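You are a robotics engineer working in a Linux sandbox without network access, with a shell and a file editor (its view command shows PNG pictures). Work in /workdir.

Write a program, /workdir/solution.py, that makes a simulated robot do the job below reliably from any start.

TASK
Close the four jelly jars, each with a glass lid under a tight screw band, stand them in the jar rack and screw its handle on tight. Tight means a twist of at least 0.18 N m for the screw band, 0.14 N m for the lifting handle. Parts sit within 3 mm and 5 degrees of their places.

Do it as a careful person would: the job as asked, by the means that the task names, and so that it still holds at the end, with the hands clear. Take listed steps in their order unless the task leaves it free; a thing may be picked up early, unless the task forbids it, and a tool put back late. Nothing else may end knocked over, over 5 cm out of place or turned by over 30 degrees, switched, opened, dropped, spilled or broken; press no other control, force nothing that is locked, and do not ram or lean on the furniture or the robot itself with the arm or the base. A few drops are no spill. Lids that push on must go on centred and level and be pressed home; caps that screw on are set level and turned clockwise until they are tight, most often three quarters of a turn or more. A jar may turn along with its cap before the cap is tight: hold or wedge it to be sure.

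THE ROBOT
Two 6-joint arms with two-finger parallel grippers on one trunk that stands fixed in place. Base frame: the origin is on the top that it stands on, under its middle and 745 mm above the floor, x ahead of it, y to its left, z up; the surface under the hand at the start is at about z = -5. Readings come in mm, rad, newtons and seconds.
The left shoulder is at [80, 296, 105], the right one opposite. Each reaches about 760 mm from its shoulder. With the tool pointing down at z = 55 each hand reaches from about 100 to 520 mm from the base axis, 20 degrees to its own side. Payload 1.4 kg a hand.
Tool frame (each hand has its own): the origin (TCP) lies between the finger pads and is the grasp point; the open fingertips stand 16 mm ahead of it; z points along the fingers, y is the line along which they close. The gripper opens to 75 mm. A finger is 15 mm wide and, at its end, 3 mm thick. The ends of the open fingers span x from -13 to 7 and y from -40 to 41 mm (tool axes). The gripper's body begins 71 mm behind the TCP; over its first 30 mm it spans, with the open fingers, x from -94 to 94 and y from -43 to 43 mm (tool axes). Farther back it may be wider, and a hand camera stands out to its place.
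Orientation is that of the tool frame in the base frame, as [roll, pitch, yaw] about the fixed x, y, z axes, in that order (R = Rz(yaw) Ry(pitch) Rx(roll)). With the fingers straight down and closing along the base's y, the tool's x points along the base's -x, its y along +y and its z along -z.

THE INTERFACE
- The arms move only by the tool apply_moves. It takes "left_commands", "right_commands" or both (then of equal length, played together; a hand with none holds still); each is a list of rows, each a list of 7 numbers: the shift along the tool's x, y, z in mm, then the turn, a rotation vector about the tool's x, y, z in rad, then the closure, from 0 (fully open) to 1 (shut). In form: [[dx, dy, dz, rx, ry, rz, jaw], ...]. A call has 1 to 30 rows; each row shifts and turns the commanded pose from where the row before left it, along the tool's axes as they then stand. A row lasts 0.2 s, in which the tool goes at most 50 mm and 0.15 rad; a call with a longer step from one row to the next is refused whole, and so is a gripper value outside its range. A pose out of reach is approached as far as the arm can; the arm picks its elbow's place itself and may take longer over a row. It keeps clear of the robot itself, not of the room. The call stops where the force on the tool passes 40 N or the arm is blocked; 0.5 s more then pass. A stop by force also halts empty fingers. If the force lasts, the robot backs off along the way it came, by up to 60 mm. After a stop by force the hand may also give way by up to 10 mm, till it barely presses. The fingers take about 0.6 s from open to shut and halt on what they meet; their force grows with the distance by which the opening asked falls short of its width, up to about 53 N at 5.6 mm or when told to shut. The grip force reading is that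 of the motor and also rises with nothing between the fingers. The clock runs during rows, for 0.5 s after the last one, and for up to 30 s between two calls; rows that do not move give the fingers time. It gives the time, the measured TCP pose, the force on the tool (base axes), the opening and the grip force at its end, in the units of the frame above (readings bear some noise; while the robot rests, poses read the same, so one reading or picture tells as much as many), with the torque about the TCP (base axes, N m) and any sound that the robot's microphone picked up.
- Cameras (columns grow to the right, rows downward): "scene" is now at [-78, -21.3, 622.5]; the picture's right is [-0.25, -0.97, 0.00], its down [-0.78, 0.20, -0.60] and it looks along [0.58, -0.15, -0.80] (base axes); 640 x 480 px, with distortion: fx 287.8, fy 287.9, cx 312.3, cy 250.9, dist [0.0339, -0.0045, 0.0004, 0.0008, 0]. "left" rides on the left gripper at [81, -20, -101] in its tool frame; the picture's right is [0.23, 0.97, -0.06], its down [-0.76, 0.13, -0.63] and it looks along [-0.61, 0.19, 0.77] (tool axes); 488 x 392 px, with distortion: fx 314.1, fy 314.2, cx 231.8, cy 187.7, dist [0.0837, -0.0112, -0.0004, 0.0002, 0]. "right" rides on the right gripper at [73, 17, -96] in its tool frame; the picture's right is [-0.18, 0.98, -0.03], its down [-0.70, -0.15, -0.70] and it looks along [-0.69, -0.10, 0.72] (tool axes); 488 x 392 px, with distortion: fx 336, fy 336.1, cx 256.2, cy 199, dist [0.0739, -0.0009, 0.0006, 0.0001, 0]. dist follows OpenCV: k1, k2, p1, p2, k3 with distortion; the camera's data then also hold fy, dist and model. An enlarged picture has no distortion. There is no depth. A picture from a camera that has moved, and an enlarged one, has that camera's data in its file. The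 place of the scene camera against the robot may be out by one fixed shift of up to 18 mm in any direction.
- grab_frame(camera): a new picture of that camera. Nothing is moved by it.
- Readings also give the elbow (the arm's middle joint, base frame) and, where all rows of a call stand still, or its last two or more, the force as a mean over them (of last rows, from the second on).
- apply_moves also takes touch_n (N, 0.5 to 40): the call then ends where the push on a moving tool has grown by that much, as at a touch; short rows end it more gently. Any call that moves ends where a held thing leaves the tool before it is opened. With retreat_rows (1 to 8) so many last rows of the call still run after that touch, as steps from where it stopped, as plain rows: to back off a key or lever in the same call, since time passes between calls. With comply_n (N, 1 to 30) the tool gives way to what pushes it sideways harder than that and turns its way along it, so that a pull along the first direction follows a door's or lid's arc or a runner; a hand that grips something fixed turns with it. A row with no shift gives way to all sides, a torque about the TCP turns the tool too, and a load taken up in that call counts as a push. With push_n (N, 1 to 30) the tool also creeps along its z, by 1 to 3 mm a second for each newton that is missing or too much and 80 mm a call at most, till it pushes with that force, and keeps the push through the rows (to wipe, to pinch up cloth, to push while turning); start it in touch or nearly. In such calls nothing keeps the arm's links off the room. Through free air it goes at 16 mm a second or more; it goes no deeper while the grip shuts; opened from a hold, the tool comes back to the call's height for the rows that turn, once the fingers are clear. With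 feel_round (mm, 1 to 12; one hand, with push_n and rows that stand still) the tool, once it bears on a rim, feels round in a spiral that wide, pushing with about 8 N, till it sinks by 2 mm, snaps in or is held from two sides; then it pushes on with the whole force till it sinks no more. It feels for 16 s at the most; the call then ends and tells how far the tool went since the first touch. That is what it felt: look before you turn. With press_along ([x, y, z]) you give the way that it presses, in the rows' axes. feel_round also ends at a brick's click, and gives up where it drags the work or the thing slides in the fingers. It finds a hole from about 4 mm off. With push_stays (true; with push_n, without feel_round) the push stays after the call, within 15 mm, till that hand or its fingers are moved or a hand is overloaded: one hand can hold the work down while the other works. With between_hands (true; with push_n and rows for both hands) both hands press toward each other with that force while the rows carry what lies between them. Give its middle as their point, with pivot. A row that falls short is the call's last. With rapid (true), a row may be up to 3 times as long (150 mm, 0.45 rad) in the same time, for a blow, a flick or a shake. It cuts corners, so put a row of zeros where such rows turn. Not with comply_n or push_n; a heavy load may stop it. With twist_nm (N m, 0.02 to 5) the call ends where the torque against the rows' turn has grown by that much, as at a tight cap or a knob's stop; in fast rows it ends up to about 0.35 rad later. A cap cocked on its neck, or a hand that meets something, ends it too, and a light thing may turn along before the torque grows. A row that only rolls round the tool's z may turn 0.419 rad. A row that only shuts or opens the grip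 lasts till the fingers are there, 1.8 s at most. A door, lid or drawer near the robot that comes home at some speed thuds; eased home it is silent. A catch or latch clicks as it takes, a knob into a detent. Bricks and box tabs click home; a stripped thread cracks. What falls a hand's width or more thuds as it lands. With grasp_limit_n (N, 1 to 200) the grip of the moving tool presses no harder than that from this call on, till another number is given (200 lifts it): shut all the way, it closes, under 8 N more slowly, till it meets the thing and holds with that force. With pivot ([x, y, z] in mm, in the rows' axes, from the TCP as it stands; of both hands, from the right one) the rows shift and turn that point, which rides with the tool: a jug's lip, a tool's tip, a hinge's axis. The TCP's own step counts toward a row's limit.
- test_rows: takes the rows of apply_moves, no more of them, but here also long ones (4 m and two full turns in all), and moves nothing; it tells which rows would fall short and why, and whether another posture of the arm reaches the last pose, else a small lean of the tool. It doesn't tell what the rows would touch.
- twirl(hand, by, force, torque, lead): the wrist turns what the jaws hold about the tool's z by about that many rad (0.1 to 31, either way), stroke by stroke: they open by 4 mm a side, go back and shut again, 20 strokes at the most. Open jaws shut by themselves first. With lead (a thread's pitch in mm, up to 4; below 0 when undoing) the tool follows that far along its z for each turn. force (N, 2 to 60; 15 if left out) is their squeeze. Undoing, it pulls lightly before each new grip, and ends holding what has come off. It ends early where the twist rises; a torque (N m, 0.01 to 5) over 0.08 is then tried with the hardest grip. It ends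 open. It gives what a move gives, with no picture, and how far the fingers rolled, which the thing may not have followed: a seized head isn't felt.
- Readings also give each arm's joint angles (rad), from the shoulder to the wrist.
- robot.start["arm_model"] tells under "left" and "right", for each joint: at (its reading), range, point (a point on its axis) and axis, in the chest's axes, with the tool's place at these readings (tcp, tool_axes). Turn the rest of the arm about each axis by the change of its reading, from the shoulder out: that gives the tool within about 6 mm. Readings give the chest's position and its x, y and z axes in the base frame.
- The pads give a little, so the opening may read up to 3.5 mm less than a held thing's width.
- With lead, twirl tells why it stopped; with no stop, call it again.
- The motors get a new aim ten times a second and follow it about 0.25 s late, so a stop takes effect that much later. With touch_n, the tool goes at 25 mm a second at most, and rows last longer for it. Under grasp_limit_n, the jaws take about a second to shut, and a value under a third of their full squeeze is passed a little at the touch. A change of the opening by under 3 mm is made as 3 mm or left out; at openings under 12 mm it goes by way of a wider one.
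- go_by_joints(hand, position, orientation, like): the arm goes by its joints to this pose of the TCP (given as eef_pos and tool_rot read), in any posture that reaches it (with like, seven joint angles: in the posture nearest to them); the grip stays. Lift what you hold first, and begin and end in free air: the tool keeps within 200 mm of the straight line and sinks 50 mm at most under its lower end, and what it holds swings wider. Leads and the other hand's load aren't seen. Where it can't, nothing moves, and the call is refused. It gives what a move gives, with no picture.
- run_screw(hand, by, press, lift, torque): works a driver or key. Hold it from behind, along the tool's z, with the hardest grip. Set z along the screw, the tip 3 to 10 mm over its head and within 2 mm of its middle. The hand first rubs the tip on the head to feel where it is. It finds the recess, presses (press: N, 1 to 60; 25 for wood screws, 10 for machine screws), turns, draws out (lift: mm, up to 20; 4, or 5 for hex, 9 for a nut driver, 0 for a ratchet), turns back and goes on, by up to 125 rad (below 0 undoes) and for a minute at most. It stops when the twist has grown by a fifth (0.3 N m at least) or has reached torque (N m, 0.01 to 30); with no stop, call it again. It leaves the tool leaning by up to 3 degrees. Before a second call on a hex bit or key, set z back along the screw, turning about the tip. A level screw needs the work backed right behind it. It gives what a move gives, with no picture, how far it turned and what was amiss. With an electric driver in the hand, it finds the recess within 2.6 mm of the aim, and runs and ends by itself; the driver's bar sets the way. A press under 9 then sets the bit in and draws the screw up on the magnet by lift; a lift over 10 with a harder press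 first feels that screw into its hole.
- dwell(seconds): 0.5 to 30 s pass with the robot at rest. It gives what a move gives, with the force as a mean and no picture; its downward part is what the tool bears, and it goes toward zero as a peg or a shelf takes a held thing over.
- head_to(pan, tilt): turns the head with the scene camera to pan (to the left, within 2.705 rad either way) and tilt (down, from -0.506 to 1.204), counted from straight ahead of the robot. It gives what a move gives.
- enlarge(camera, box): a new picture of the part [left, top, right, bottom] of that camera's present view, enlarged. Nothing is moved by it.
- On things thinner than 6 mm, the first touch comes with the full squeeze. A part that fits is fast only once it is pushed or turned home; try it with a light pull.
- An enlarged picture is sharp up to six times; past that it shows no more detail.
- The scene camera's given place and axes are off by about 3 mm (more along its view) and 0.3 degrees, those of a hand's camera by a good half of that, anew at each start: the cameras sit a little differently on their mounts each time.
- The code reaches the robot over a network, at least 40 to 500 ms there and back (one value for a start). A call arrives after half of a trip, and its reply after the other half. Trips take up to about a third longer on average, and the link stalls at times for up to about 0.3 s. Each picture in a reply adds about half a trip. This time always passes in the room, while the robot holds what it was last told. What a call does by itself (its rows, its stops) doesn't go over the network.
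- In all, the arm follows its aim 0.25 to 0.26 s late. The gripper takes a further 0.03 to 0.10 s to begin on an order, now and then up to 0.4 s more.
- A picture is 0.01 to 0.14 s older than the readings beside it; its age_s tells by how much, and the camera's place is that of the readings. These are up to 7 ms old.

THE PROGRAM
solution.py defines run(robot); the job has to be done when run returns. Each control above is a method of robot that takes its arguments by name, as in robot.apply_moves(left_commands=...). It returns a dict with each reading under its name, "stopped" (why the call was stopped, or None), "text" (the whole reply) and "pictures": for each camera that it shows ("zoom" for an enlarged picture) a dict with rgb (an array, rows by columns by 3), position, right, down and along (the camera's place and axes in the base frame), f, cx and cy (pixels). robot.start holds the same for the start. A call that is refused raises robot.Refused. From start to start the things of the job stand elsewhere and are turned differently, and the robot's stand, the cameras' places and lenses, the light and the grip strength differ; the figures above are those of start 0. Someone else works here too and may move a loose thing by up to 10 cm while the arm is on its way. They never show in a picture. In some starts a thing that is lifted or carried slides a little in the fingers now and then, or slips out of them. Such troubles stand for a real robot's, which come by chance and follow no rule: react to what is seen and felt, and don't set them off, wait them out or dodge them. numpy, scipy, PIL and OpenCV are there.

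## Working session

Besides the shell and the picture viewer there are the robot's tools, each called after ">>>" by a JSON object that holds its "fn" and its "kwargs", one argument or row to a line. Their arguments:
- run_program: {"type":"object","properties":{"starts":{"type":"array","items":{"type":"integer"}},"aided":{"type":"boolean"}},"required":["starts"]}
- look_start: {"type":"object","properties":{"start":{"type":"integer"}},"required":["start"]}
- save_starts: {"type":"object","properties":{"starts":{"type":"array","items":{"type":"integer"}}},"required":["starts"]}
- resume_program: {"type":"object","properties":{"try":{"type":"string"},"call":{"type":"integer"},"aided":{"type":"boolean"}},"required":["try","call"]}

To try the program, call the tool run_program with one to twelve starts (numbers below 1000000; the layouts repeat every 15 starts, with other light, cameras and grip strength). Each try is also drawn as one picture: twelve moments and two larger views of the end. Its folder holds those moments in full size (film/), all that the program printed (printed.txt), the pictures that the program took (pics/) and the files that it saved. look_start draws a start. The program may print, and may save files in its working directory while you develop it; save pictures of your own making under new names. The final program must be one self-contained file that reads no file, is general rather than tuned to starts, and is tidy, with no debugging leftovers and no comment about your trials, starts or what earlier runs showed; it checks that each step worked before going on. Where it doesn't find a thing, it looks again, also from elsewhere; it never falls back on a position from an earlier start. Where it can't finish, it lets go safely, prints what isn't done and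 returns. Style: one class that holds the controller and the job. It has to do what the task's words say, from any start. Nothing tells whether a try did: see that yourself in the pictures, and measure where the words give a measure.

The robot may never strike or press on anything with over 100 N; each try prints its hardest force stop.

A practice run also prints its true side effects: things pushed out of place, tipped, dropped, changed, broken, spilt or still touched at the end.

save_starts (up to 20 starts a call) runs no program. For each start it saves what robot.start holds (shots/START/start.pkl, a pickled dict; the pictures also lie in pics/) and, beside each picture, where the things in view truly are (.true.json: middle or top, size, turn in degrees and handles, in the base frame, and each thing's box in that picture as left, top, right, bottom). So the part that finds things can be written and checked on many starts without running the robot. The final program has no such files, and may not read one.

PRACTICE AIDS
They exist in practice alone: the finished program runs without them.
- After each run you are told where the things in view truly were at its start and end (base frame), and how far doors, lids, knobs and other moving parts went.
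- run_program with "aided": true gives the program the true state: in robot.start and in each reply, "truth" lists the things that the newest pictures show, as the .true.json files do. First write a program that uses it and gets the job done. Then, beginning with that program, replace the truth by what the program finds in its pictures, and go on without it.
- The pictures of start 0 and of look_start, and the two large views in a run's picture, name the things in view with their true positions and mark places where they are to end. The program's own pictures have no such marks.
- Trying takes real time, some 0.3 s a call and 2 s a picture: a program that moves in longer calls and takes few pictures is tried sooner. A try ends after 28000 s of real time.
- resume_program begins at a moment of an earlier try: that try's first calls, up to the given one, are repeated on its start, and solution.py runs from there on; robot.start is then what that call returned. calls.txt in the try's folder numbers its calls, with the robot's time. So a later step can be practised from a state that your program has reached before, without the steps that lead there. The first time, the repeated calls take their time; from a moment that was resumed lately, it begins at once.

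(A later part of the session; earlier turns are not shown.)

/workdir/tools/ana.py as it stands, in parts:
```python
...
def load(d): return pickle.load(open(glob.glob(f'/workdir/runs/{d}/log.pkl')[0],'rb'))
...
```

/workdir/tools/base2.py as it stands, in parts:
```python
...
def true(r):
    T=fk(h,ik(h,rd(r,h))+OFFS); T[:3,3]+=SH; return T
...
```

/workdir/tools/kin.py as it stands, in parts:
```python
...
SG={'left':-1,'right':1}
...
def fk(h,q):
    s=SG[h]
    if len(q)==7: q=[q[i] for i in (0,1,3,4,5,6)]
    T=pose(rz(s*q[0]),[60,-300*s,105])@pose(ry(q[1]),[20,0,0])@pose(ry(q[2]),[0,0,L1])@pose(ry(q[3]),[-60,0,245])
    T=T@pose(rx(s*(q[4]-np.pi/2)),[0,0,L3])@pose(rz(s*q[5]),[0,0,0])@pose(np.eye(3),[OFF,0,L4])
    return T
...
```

```bash
cd /workdir && ls -R tools dev 2>/dev/null; ls runs; cat tools/kin.py
```

```text
tools:
ana.py
base.py
base2.py
kin.py
lat.py
mont.py
002_start1
003_start1
004_start0
005_start12
005_start4
005_start7
006_start4
007_start4
008_start4
009_start4
010_start4
import numpy as np
from scipy.spatial.transform import Rotation as Rot
def rv(v): return Rot.from_rotvec(np.asarray(v,float)).as_matrix()
def pose(R,p):
    T=np.eye(4); T[:3,:3]=R; T[:3,3]=p; return T
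def inv(T): return pose(T[:3,:3].T,-T[:3,:3].T@T[:3,3])
DOWN=np.diag([-1.,1,-1])
def rz(a): return rv([0,0,a])
def ry(a): return rv([0,a,0])
def rx(a): return rv([a,0,0])
def rd(r,h): return pose(Rot.from_euler('xyz',r[h+'_tool_rot']).as_matrix(),r[h+'_eef_pos'])
def fk_model(m,q):
    T=np.eye(4)
    for i in range(7):
        R=rv(np.array(m['axis'][i])*(q[i]-m['at'][i])); p=np.array(m['point'][i])
        T=T@pose(R,p-R@p)
    T=T@pose(np.array(m['tool_axes']).T,m['tcp']); T[2,3]+=105
    return T
SG={'left':-1,'right':1}
L1,L2,A2,L3,L4,OFF=264.,252.24,0.2402,73.7,166.6,44.0
def fk(h,q):
    s=SG[h]
    if len(q)==7: q=[q[i] for i in (0,1,3,4,5,6)]
    T=pose(rz(s*q[0]),[60,-300*s,105])@pose(ry(q[1]),[20,0,0])@pose(ry(q[2]),[0,0,L1])@pose(ry(q[3]),[-60,0,245])
    T=T@pose(rx(s*(q[4]-np.pi/2)),[0,0,L3])@pose(rz(s*q[5]),[0,0,0])@pose(np.eye(3),[OFF,0,L4])
    return T
LO=np.array([-2.583,-1.536,0.035,-1.536,0.035,-2.059]);HI=np.array([3.019,2.059,3.054,1.536,3.107,2.059])
def ik(h,T):
    s=SG[h]
    w=T[:3,3]-T[:3,:3]@[OFF,0,L4]-[60,-300*s,105]
    a=np.arctan2(w[1],w[0])
    R=rz(-a)@T[:3,:3]
    # R = ry(p) rx(b) rz(c)
    b=np.arcsin(-R[1,2]); p=(np.arctan2(R[0,2],R[2,2])+1)%(2*np.pi)-1; c=np.arctan2(R[1,0],R[1,1])
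    r=np.hypot(w[0],w[1])-20-L3*np.sin(p); z=w[2]-L3*np.cos(p)
    k=(r*r+z*z-L1*L1-L2*L2)/(2*L1*L2)
    if abs(k)>1: return None
    e=np.arccos(k)
    q1=np.arctan2(r,z)-np.arctan2(L2*np.sin(e),L1+L2*np.cos(e))
    return np.array([s*a,q1,e+A2,p-q1-e-A2,np.pi/2+s*b,s*c])
def ok(q,m=0.02): return q is not None and np.all(q>LO+m) and np.all(q<HI-m)
```

```bash
cd /workdir && cat tools/base.py tools/base2.py tools/ana.py tools/lat.py tools/mont.py
```

```text
import time,pickle
np.set_printoptions(precision=2,suppress=True,linewidth=200)
def campose(p): return pose(Rot.from_matrix(np.array([p['right'],p['down'],p['along']]).T).as_matrix(),p['position'])
class B:
    def __init__(s,robot):
        s.robot=robot; s.r=robot.start; s.log=[]; s.n=0
        s.cmd={h:rd(s.r,h) for h in SG}; s.jaw={h:(0 if s.r[h+'_grip_width']>70 else 1) for h in SG}
        s.truth=s.r.get('truth',[])
    def things(s,n,r=None): return [t for t in (s.truth if r is None else r['truth']) if n in t['name']]
    def send(s,h,Ts,jaw=None,**k):
        if jaw is not None: s.jaw[h]=jaw
        for i in range(0,len(Ts),30):
            rows=[]
            for T in Ts[i:i+30]:
                D=inv(s.cmd[h])@T; s.cmd[h]=T
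                rows.append([*map(float,D[:3,3]),*map(float,Rot.from_matrix(D[:3,:3]).as_rotvec()),float(s.jaw[h])])
            s.r=s.robot.apply_moves(**{h+'_commands':rows},**k)
            if s.r['stopped']:
                print('  stopped:',s.r['stopped']); s.cmd[h]=rd(s.r,h); break
        return s.r
    def lin(s,h,T,v=30,w=0.12,**k):
        A=s.cmd[h]; d=T[:3,3]-A[:3,3]; r=Rot.from_matrix(T[:3,:3]@A[:3,:3].T).as_rotvec()
        n=max(1,int(np.ceil(max(np.linalg.norm(d)/v,np.linalg.norm(r)/w))))
        return s.send(h,[pose(rv(r*i/n)@A[:3,:3],A[:3,3]+d*i/n) for i in range(1,n+1)],**k)
    def jmove(s,h,T,**k):
        a=ik(h,s.cmd[h]); b=ik(h,T); n=1
        while True:
            Ts=[fk(h,a+(b-a)*i/n) for i in range(n+1)]
            if all(np.linalg.norm(x[:3,3]-y[:3,3])<40 and Rot.from_matrix(x[:3,:3].T@y[:3,:3]).magnitude()<0.14 for x,y in zip(Ts,Ts[1:])): break
            n+=1
        return s.send(h,Ts[1:],**k)
    def grip(s,h,j,**k): return s.send(h,[s.cmd[h]],jaw=j,**k)
    def pic(s,c,box=None,tag=None):
        r=s.robot.grab_frame(camera=c) if box is None else s.robot.enlarge(camera=c,box=[int(b) for b in box])
        p=list(r['pictures'].values())[0]; s.truth=r.get('truth',[])
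        s.log.append(dict(cam=c,tag=tag,pic=p,r={k:v for k,v in r.items() if k!='pictures'},last={k:v for k,v in s.r.items() if k!='pictures'}))
        return p
    def proj(s,p,X):
        c=(inv(campose(p))@np.r_[X,1])[:3]
        return np.array([p['cx'],p['cy']])+p['f']*c[:2]/c[2],c[2]
    def zoom(s,X,size,tag=None):
        p=s.scene; u,z=s.proj(p,X); k=size*p['f']/z
        return s.pic('scene',[max(0,u[0]-k*4/3),max(0,u[1]-k),min(640,u[0]+k*4/3),min(480,u[1]+k)],tag)
    def save(s): pickle.dump(s.log,open('log.pkl','wb'))
OFFS=np.radians([0.38,-0.52,0.54,3.26,0.26,3.4]); SH=np.array([16,-3,-8.]); h='right'
def tc(T):
    q=ik('right',pose(T[:3,:3],T[:3,3]-SH))
    assert q is not None and ok(q-OFFS,0),(q,T)
    return fk('right',q-OFFS)
def true(r):
    T=fk(h,ik(h,rd(r,h))+OFFS); T[:3,3]+=SH; return T
def at(p,tilt=0,yaw=0):
    return pose(rz(np.arctan2(p[1]+300,p[0]-60))@ry(-tilt)@rz(yaw)@DOWN,p)
def st(b,name):
    r=b.r; print(name,r['t'],true(r)[:3,3],'F',r.get(h+'_mean force',r[h+'_contact_force']),'T',r[h+'_wrist_torque'],'g',r[h+'_grip_width'],r[h+'_grip_force'],r['stopped'],[l for l in r['text'].split('\n') if not l.startswith(('left','right','chest','head','t:'))])
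def hz(b,X,size,tag):
    p=b.p0; M=b.M; c=(inv(true(b.r)@M)@np.r_[X,1])[:3]
    u=np.array([p['cx'],p['cy']])+p['f']*c[:2]/c[2]; k=size*p['f']/c[2]
    return b.pic(h,[max(0,u[0]-k*1.245),max(0,u[1]-k),min(488,u[0]+k*1.245),min(392,u[1]+k)],tag)
def tr(b,*names):
    for n in names:
        for t in b.things(n): print('    ',t['name'],t['centre'],t['yaw'],t['tilt'],t['foot_top_z'],{k:v for k,v in t.items() if k not in('name','centre','yaw','tilt','foot_top_z','size')})
Z=lambda z:np.array([0,0,z])
def near(b,n,P):
    b.pic(h,tag=n)
    return np.r_[min(b.things(n),key=lambda t:np.hypot(*(t['centre'][:2]-P[:2])))['centre'][:2],0]
def show(b,P,tag=None):
    b.pic(h,tag=tag)
    print('     ',[(t['name'][-4:],t['centre'],t['yaw'],t['tilt'],t['foot_top_z']) for t in b.truth if np.hypot(*(t['centre'][:2]-P[:2]))<45])
def init(robot):
    b=B(robot); b.p0=b.pic(h); b.M=inv(rd(b.r,h))@campose(b.p0); return b
def raw(b,rows,**k):
    b.r=b.robot.apply_moves(right_commands=rows,**k); b.cmd[h]=rd(b.r,h)
import sys,pickle,glob,cv2,json
sys.path.insert(0,'/workdir/tools')
from kin import *
from mont import mont
from scipy.optimize import least_squares
np.set_printoptions(precision=2,suppress=True,linewidth=200)
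def campose(p): return pose(Rot.from_matrix(np.array([p['right'],p['down'],p['along']]).T).as_matrix(),p['position'])
def load(d): return pickle.load(open(glob.glob(f'/workdir/runs/{d}/log.pkl')[0],'rb'))
def KD(p): return np.array([[p['f'],0,p['cx']],[0,p.get('fy',p['f']),p['cy']],[0,0,1.]]),np.array(p.get('dist',np.zeros(5)),float)
def proj(p,X,C=None):
    C=campose(p) if C is None else C
    K,D=KD(p); X=np.asarray(X,float).reshape(-1,3); c=(X-C[:3,3])@C[:3,:3]
    return cv2.projectPoints(c,np.zeros(3),np.zeros(3),K,D)[0].reshape(-1,2)
def rays(p,u):
    K,D=KD(p); n=cv2.undistortPoints(np.asarray(u,float).reshape(-1,1,2),K,D).reshape(-1,2)
    return np.c_[n,np.ones(len(n))]
def back(p,u,z,C=None):
    C=campose(p) if C is None else C
    d=rays(p,u)@C[:3,:3].T
    return C[:3,3]+d*((z-C[2,3])/d[:,2:3])
def bgr(p): return np.ascontiguousarray(p['rgb'][:,:,::-1])
def ortho(p,c,yaw,z,half=120,res=.35,C=None):
    g=np.arange(-half,half,res); X,Y=np.meshgrid(g,-g)
    P=np.c_[X.ravel(),Y.ravel(),0*X.ravel()]@rz(yaw).T+[c[0],c[1],z]
    u=proj(p,P,C).reshape(len(g),len(g),2).astype(np.float32)
    return cv2.remap(bgr(p),u[...,0],u[...,1],cv2.INTER_LINEAR)
def ldpic(f):
    p=json.load(open(f+'.json')); p['rgb']=cv2.imread(f+'.png')[:,:,::-1].copy(); return p
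from ana import *
from scipy.spatial import cKDTree
PITCH=13.25
def fproj(p,X,C):
    c=(X-C[:3,3])@C[:3,:3]; z=np.maximum(c[...,2],1e-3); x=c[...,0]/z; y=c[...,1]/z
    k1,k2,p1,p2,_=p.get('dist',np.zeros(5)); r=np.minimum(x*x+y*y,3); s=1+k1*r+k2*r*r
    return np.stack([p['cx']+p['f']*(x*s+2*p1*x*y+p2*(r+2*x*x)),p['cy']+p.get('fy',p['f'])*(y*s+p1*(r+2*y*y)+2*p2*x*y)],-1)
def holes(p,C,c,z,half=170,res=.5):
    g=np.arange(-half,half,res); X,Y=np.meshgrid(g+c[0],g+c[1])
    u=fproj(p,np.dstack([X,Y,0*X+z]),C).astype(np.float32)
    im=np.log(cv2.remap(p['rgb'].mean(2).astype(np.float32),u[...,0],u[...,1],cv2.INTER_LINEAR,borderMode=cv2.BORDER_REPLICATE)+8)
    k=np.arange(-11,12)*res; t=np.clip(np.hypot(*np.meshgrid(k,k))-2.5,0,1).astype(np.float32)
    s=np.pad(cv2.matchTemplate(im,t,cv2.TM_CCOEFF_NORMED),11); a=np.pad(cv2.matchTemplate(im,t,cv2.TM_CCOEFF),11)/((t-t.mean())**2).sum()
    i,j=np.nonzero((s==cv2.dilate(s,np.ones((11,11))))&(s>.72)&(a>.2))
    dx=.5*(s[i,j-1]-s[i,j+1])/(s[i,j-1]+s[i,j+1]-2*s[i,j]); dy=.5*(s[i-1,j]-s[i+1,j])/(s[i-1,j]+s[i+1,j]-2*s[i,j])
    return np.c_[X[i,j]+dx*res,Y[i,j]+dy*res]
def lattice(P,green):
    if len(P)<12: return None
    tr=cKDTree(P); pr=np.array(list(tr.query_pairs(PITCH*1.2))); d=P[pr[:,0]]-P[pr[:,1]]
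    a=np.angle(np.exp(4j*np.arctan2(d[:,1],d[:,0])).sum())/4; m=np.median(np.hypot(*d.T))
    best=None
    for s in np.argsort([-len(x) for x in tr.query_ball_point(P,2.3*PITCH)])[:4]:
        G=(P-P[s])@rz(a)[:2,:2]/m
        for R in (2.3,3.5,5,7,10,15,15):
            ok=(np.abs(G-G.round()).max(1)<(.25 if R<10 else .12))&(np.hypot(*G.T)<R)
            if ok.sum()<5: break
            if R<4 or ok.sum()<12: G=np.c_[P,np.ones(len(P))]@np.linalg.lstsq(np.c_[P,np.ones(len(P))][ok],G[ok].round(),rcond=None)[0]
            else: G=cv2.perspectiveTransform(P[None],cv2.findHomography(P[ok],G[ok].round())[0])[0]
        if best is None or ok.sum()>len(best[0]): best=(P[ok],G[ok].round())
    P,G=best
    sc=[]; Hm=cv2.findHomography(G,P)[0]; a=np.linspace(0,2*np.pi,60,endpoint=False); ring=np.c_[np.cos(a),np.sin(a)]/PITCH
    for o in [(i,j) for i in range(-8,9) for j in range(-8,9)]:
        H=G+o; r=np.hypot(*(np.abs(H)*PITCH-50.9).T); n=(H**2).sum(1)
        gi,go=[green(cv2.perspectiveTransform((ring*k-o)[None],Hm)[0]) for k in (106,115)]
        sc.append((round(3*((n>53)|(n<1)).sum()-np.clip((go-gi)/.1,0,1).sum()),o))
    sc.sort()
    return P,G+sc[0][1],sc[0][0],sc[1][0]
def rackpose(p,C,c,z,yaw=None):
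    f=np.log(cv2.GaussianBlur(p['rgb'].astype(np.float32),(0,0),1)+8); gr=f[...,1]-f[...,0]*.6-f[...,2]*.4
    def green(Q):
        u=fproj(p,np.c_[Q,0*Q[:,0]+z],C).astype(np.float32)
        return cv2.remap(gr,u[None,:,0],u[None,:,1],cv2.INTER_LINEAR,borderMode=cv2.BORDER_REPLICATE)[0]
    r=lattice(holes(p,C,c,z),green)
    if r is None: return None
    P,G,b0,b1=r
    x=(np.c_[P,0*P[:,0]+z]-C[:3,3])@C[:3,:3]; x=x[:,:2]/x[:,2:]
    O=np.c_[G*PITCH,0*G[:,0]]
    _,r,t=cv2.solvePnP(O,x,np.eye(3),None,flags=cv2.SOLVEPNP_IPPE); r,t=cv2.solvePnPRefineLM(O,x,np.eye(3),None,r,t)
    T=pose(rv(r.ravel()),t.ravel()); e=O@T[:3,:3].T+T[:3,3]; e=(e[:,:2]/e[:,2:]-x)*p['f']
    if yaw is not None:
        W=C@T; k=np.round((yaw-np.arctan2(W[1,0],W[0,0]))/(np.pi/2)); T=T@pose(rz(k*np.pi/2),[0,0,0])
    return T,len(P),np.sqrt((e**2).mean()),b0,b1
import sys,cv2,numpy as np
def mont(files,out,cols=2,w=640):
    ims=[]
    for f in files:
        im=cv2.imread(f) if isinstance(f,str) else f
        im=cv2.resize(im,(w,int(im.shape[0]*w/im.shape[1])),interpolation=cv2.INTER_AREA if w<im.shape[1] else cv2.INTER_CUBIC)
        if isinstance(f,str): cv2.putText(im,f.split('/')[-1][:-4],(3,12),0,0.45,(0,255,255),1)
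        ims.append(im)
    h=max(i.shape[0] for i in ims)
    rows=(len(ims)+cols-1)//cols
    M=np.zeros((rows*h,cols*w,3),np.uint8)
    for k,i in enumerate(ims):
        M[k//cols*h:k//cols*h+i.shape[0],k%cols*w:k%cols*w+w]=i
    cv2.imwrite(out,M)
if __name__=='__main__':
    mont(sys.argv[4:],sys.argv[1],int(sys.argv[2]),int(sys.argv[3]))
```

```bash
cd /workdir && mkdir -p dev tmp && python tools/mont.py tmp/all.png 3 640 $(for i in 0 1 2 3 4 5; do ls shots/$i/pics/*scene.png; done) && python tools/mont.py tmp/all2.png 3 640 $(for i in 6 7 8 9 10 11 12 13 14; do ls shots/$i/pics/*scene.png; done); ls shots/0/pics; cat shots/0/pics/*scene*.true.json | head -c 2500
```

```text
000_left.json
000_left.png
000_left.true.json
000_right.json
000_right.png
000_right.true.json
000_scene.json
000_scene.png
000_scene.true.json
{"time_s": 0.0, "things": [{"name": "jar rack", "centre": [447.0, -74.0, 61.0], "size": [220.0, 220.0, 131.0], "yaw": -172.0, "tilt": 0, "foot_top_z": [-5.0, 126.0], "box": [241, 194, 320, 262]}, {"name": "quince jelly jar", "centre": [142.0, 66.0, 36.0], "size": [56.0, 56.0, 82.0], "yaw": 87.0, "tilt": 0, "foot_top_z": [-5.0, 77.0], "box": [223, 323, 257, 361]}, {"name": "glass lid", "centre": [353.0, -416.0, 3.0], "size": [43.0, 43.0, 15.0], "yaw": 149.0, "tilt": 0, "foot_top_z": [-5.0, 10.0], "box": [400, 223, 416, 236]}, {"name": "quince jelly jar", "centre": [287.0, 300.0, 36.0], "size": [56.0, 56.0, 82.0], "yaw": 55.0, "tilt": 0, "foot_top_z": [-5.0, 77.0], "box": [101, 286, 146, 324]}, {"name": "glass lid", "centre": [230.0, -310.0, 3.0], "size": [43.0, 43.0, 15.0], "yaw": 105.0, "tilt": 0, "foot_top_z": [-5.0, 10.0], "box": [382, 266, 400, 282]}, {"name": "quince jelly jar", "centre": [329.0, 136.0, 36.0], "size": [56.0, 56.0, 82.0], "yaw": 91.0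, "tilt": 0, "foot_top_z": [-5.0, 77.0], "box": [186, 255, 218, 291]}, {"name": "glass lid", "centre": [377.0, -294.0, 3.0], "size": [43.0, 43.0, 15.0], "yaw": 153.0, "tilt": 0, "foot_top_z": [-5.0, 10.0], "box": [356, 225, 371, 239]}, {"name": "quince jelly jar", "centre": [442.0, 168.0, 36.0], "size": [56.0, 56.0, 82.0], "yaw": -85.0, "tilt": 0, "foot_top_z": [-5.0, 77.0], "box": [172, 222, 203, 257]}, {"name": "glass lid", "centre": [449.0, -285.0, 3.0], "size": [43.0, 43.0, 15.0], "yaw": 56.0, "tilt": 0, "foot_top_z": [-5.0, 10.0], "box": [345, 207, 360, 221]}, {"name": "screw band", "centre": [265.0, -386.0, 6.0], "size": [52.0, 51.0, 21.0], "yaw": 91.0, "tilt": 0, "foot_top_z": [-5.0, 16.0], "box": [402, 246, 417, 267]}, {"name": "screw band", "centre": [214.0, -580.0, 6.0], "size": [52.0, 51.0, 21.0], "yaw": 139.0, "tilt": 0, "foot_top_z": [-5.0, 16.0], "box": [479, 247, 505, 268]}, {"name": "screw band", "centre": [472.0, -507.0, 6.0], "size": [52.0, 51.0, 21.0], "yaw": 27.0, "tilt": 0, "foot_top_z": [-5.0, 16.0], "box": [408, 193, 413, 202]}, {"name": "screw band", "centre": [255.0, -179.0, 6.0], "size": [52.0, 51.0, 21.0], "yaw": -175.0, "tilt": 0, "foot_top_z": [-5.0, 16.0], "box": [326, 266, 348, 288]}, {"name": "lifting handle", "centre": [214.0, 234.0, 6.0], "size": [60.0, 24.0, 42.0], "yaw": -174.0, "tilt": 99, "foot_top_z": [-9.0, 21.0], "box": [148, 322, 172, 351]}, {"name": "water bath pot", "centre": [529.0, 426.0, 86.0], "size": [262.0, 255.0, 182.0], "yaw": -94.0, "tilt": 0, "foot_top_z"
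```

View /workdir/tmp/all.png

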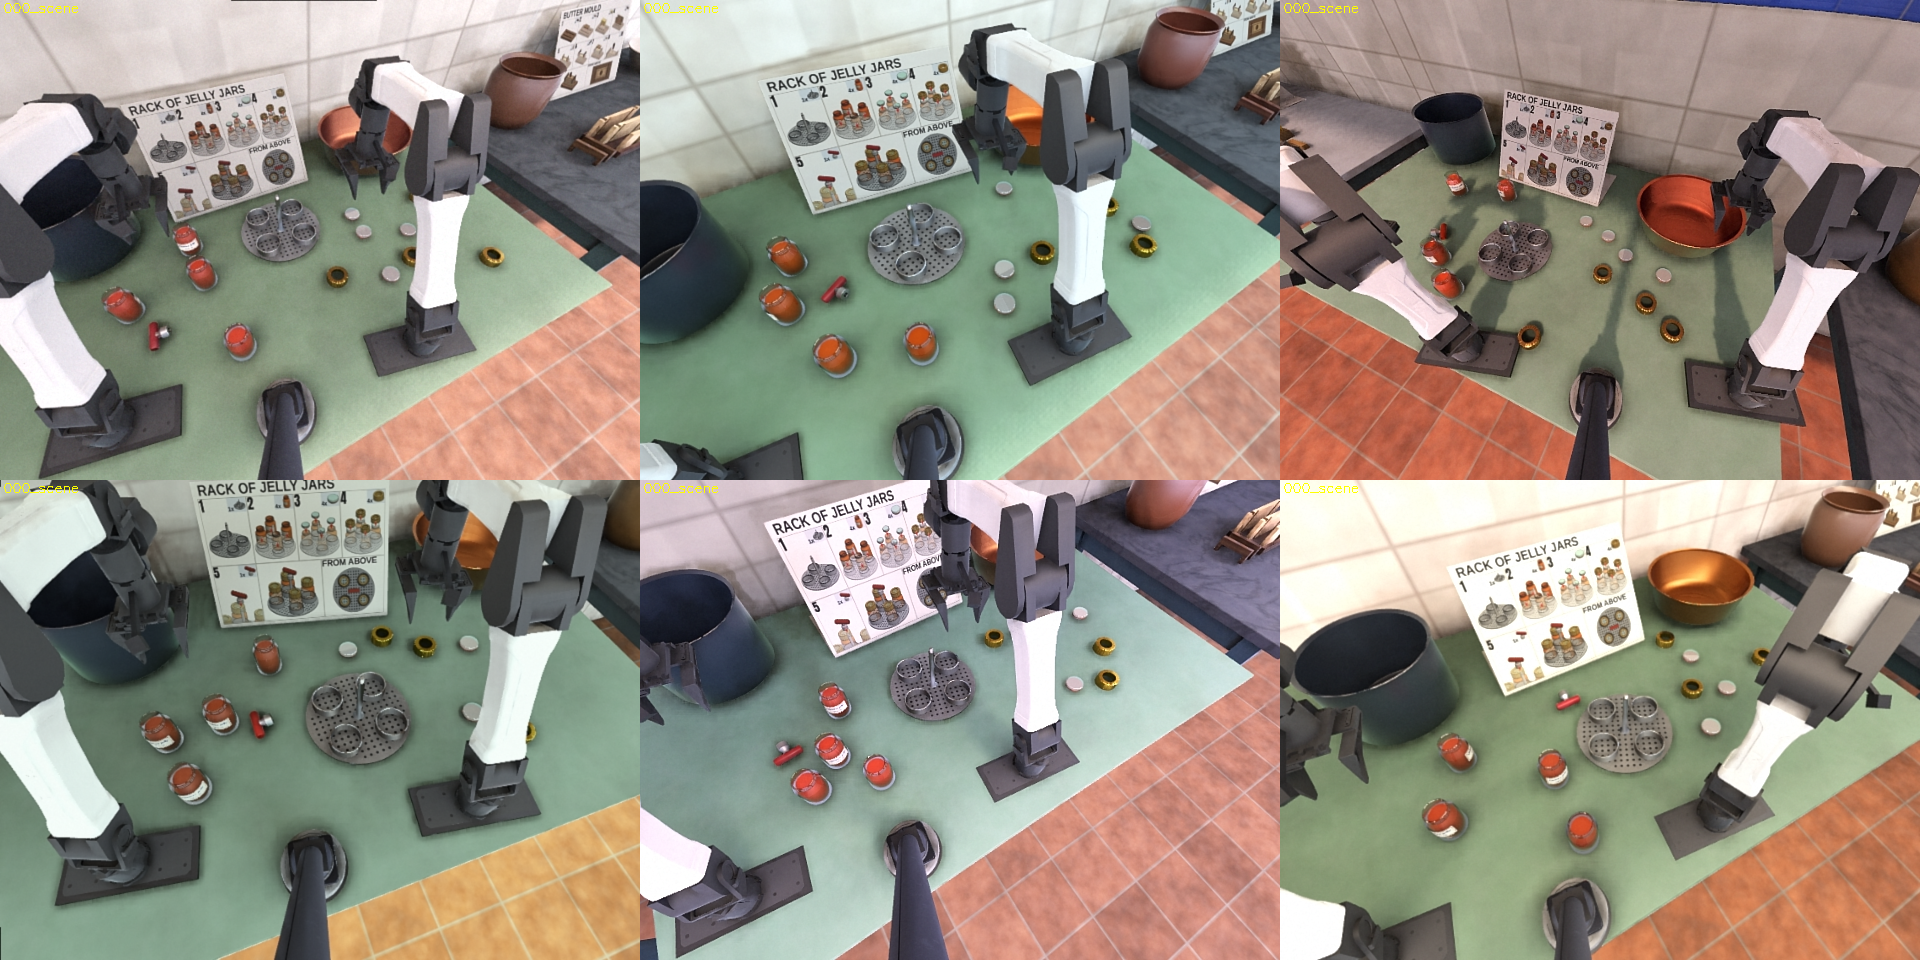

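View /workdir/tmp/all2.png

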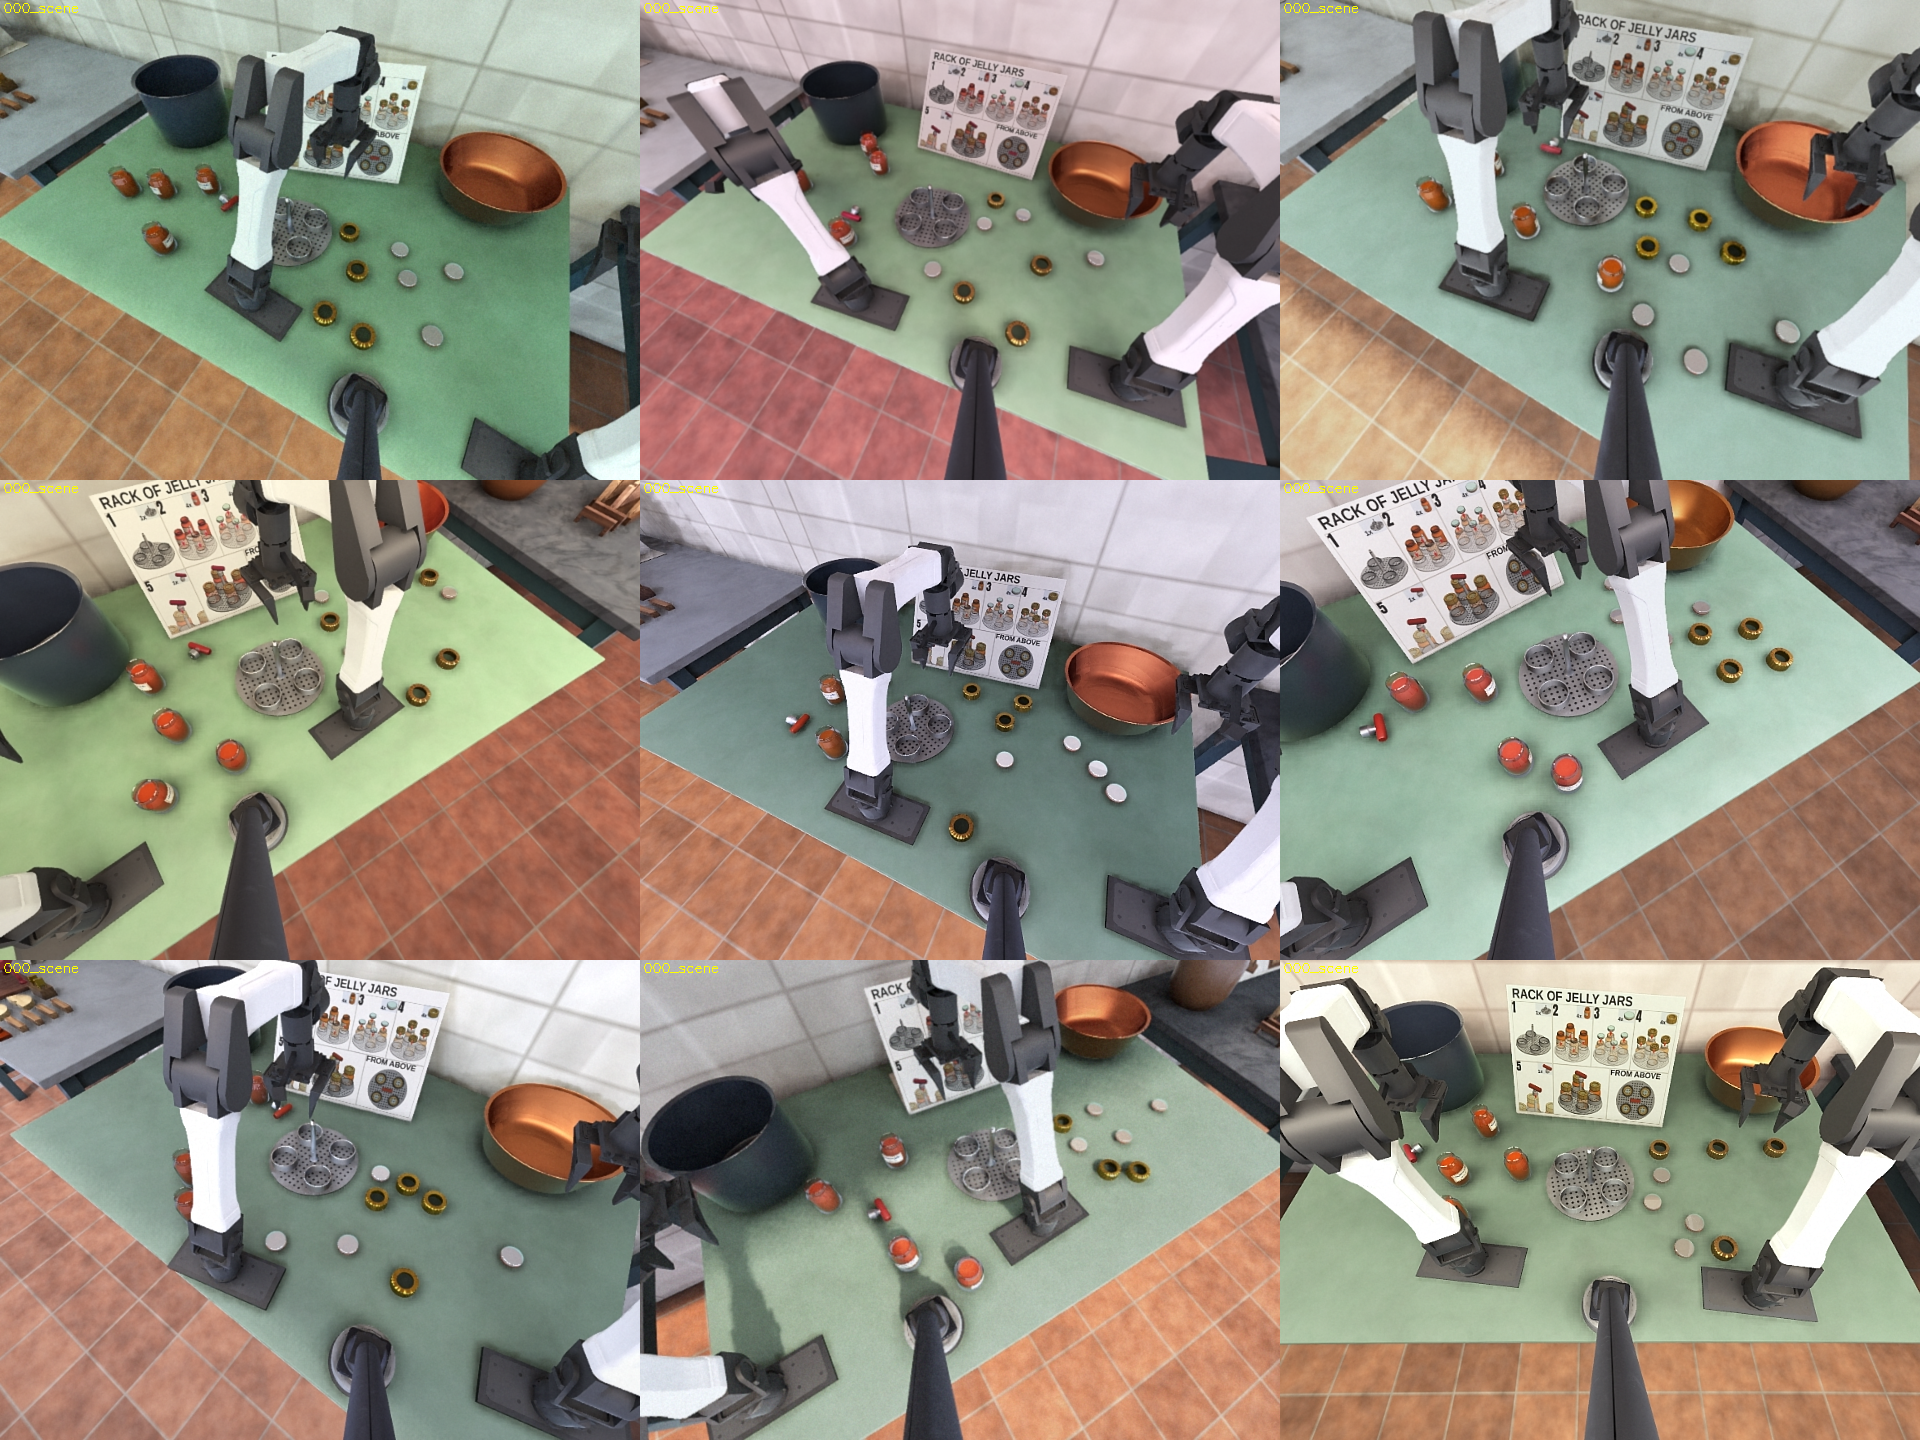

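```bash
cd /workdir && df -h . | tail -1; du -sh runs; ls runs/010_start4 runs/010_start4/pics | head -30; head -5 runs/010_start4/calls.txt | cut -c1-200; cat > tmp/c.py <<'E'
import sys; sys.path.insert(0,'tools')
from ana import *
L={}
e=[]
for s in range(31):
    st=pickle.load(open(f'shots/{s}/start.pkl','rb'))
    for h in SG: e.append(np.linalg.norm(fk(h,st[h+'_joint angles'])[:3,3]-st[h+'_eef_pos']))
    for f in glob.glob(f'shots/{s}/pics/*.true.json'):
        T=json.load(open(f))['things']
        for t in T:
            l=L.setdefault(s%15,[])
            if not any(u['name']==t['name'] and np.hypot(*(np.array(u['centre'])-t['centre'])[:2])<30 for u in l): l.append(t)
print(max(e))
import collections
for k in sorted(L): print(k,dict(collections.Counter(t['name'].split()[-1] for t in L[k])))
print([(t['name'],t['size'],t['yaw'],t['centre']) for t in L[0] if t['size'][0]>100])
pickle.dump(L,open('tmp/layouts.pkl','wb'))
E
python tmp/c.py
```

```text
/dev/vda        252G  1.8G   80G   3% /
288M	runs
runs/010_start4:
calls.txt
film
film.png
log.pkl
pics
printed.txt
solution.py

runs/010_start4/pics:
060_right.json
060_right.png
061_right.json
061_right.png
063_right.json
063_right.png
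066_right.json
066_right.png
068_right.json
068_right.png
070_right.json
070_right.png
073_right.json
073_right.png
074_zoom.json
074_zoom.png
076_right.json
076_right.png
081_right.json
081_right.png
1 2.2 s apply_moves
2 3.5 s apply_moves
3 5.3 s apply_moves
4 6.5 s apply_moves
5 6.6 s grab_frame
0.7786950551236519
0 {'rack': 1, 'jar': 4, 'lid': 4, 'band': 4, 'handle': 1, 'pot': 1, 'pan': 1}
1 {'rack': 1, 'jar': 4, 'lid': 4, 'band': 3, 'handle': 1, 'pot': 1, 'leaflet': 1, 'pan': 1}
2 {'rack': 1, 'jar': 4, 'lid': 4, 'band': 4, 'handle': 1, 'pan': 1}
3 {'rack': 1, 'jar': 4, 'lid': 4, 'band': 3, 'handle': 1, 'pot': 1, 'leaflet': 1, 'pan': 1}
4 {'rack': 1, 'jar': 4, 'lid': 2, 'band': 4, 'handle': 1, 'pot': 1, 'leaflet': 1, 'pan': 1}
5 {'rack': 1, 'jar': 4, 'lid': 4, 'band': 4, 'handle': 1, 'pot': 1}
6 {'rack': 1, 'jar': 4, 'lid': 4, 'band': 4, 'handle': 1, 'leaflet': 1, 'pan': 1}
7 {'rack': 1, 'jar': 4, 'lid': 4, 'band': 4, 'handle': 1, 'pan': 1}
8 {'rack': 1, 'jar': 4, 'lid': 4, 'band': 4, 'handle': 1, 'pan': 1, 'leaflet': 1}
9 {'rack': 1, 'jar': 4, 'lid': 3, 'band': 4, 'handle': 1, 'leaflet': 1, 'pot': 1}
10 {'rack': 1, 'jar': 3, 'lid': 4, 'band': 4, 'handle': 1, 'pan': 1, 'leaflet': 1}
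11 {'rack': 1, 'jar': 4, 'lid': 4, 'band': 4, 'handle': 1, 'leaflet': 1, 'pot': 1, 'pan': 1}
12 {'rack': 1, 'jar': 4, 'lid': 4, 'band': 4, 'handle': 1, 'pan': 1, 'leaflet': 1}
13 {'rack': 1, 'jar': 4, 'lid': 4, 'band': 4, 'handle': 1, 'leaflet': 1, 'pot': 1}
14 {'rack': 1, 'jar': 4, 'lid': 4, 'band': 4, 'handle': 1, 'pan': 1, 'pot': 1}
[('jar rack', [220.0, 220.0, 131.0], -172.0, [447.0, -74.0, 61.0]), ('water bath pot', [262.0, 255.0, 182.0], -94.0, [529.0, 426.0, 86.0]), ('copper preserving pan', [308.0, 300.0, 106.0], -120.0, [716.0, -411.0, 48.0])]
```

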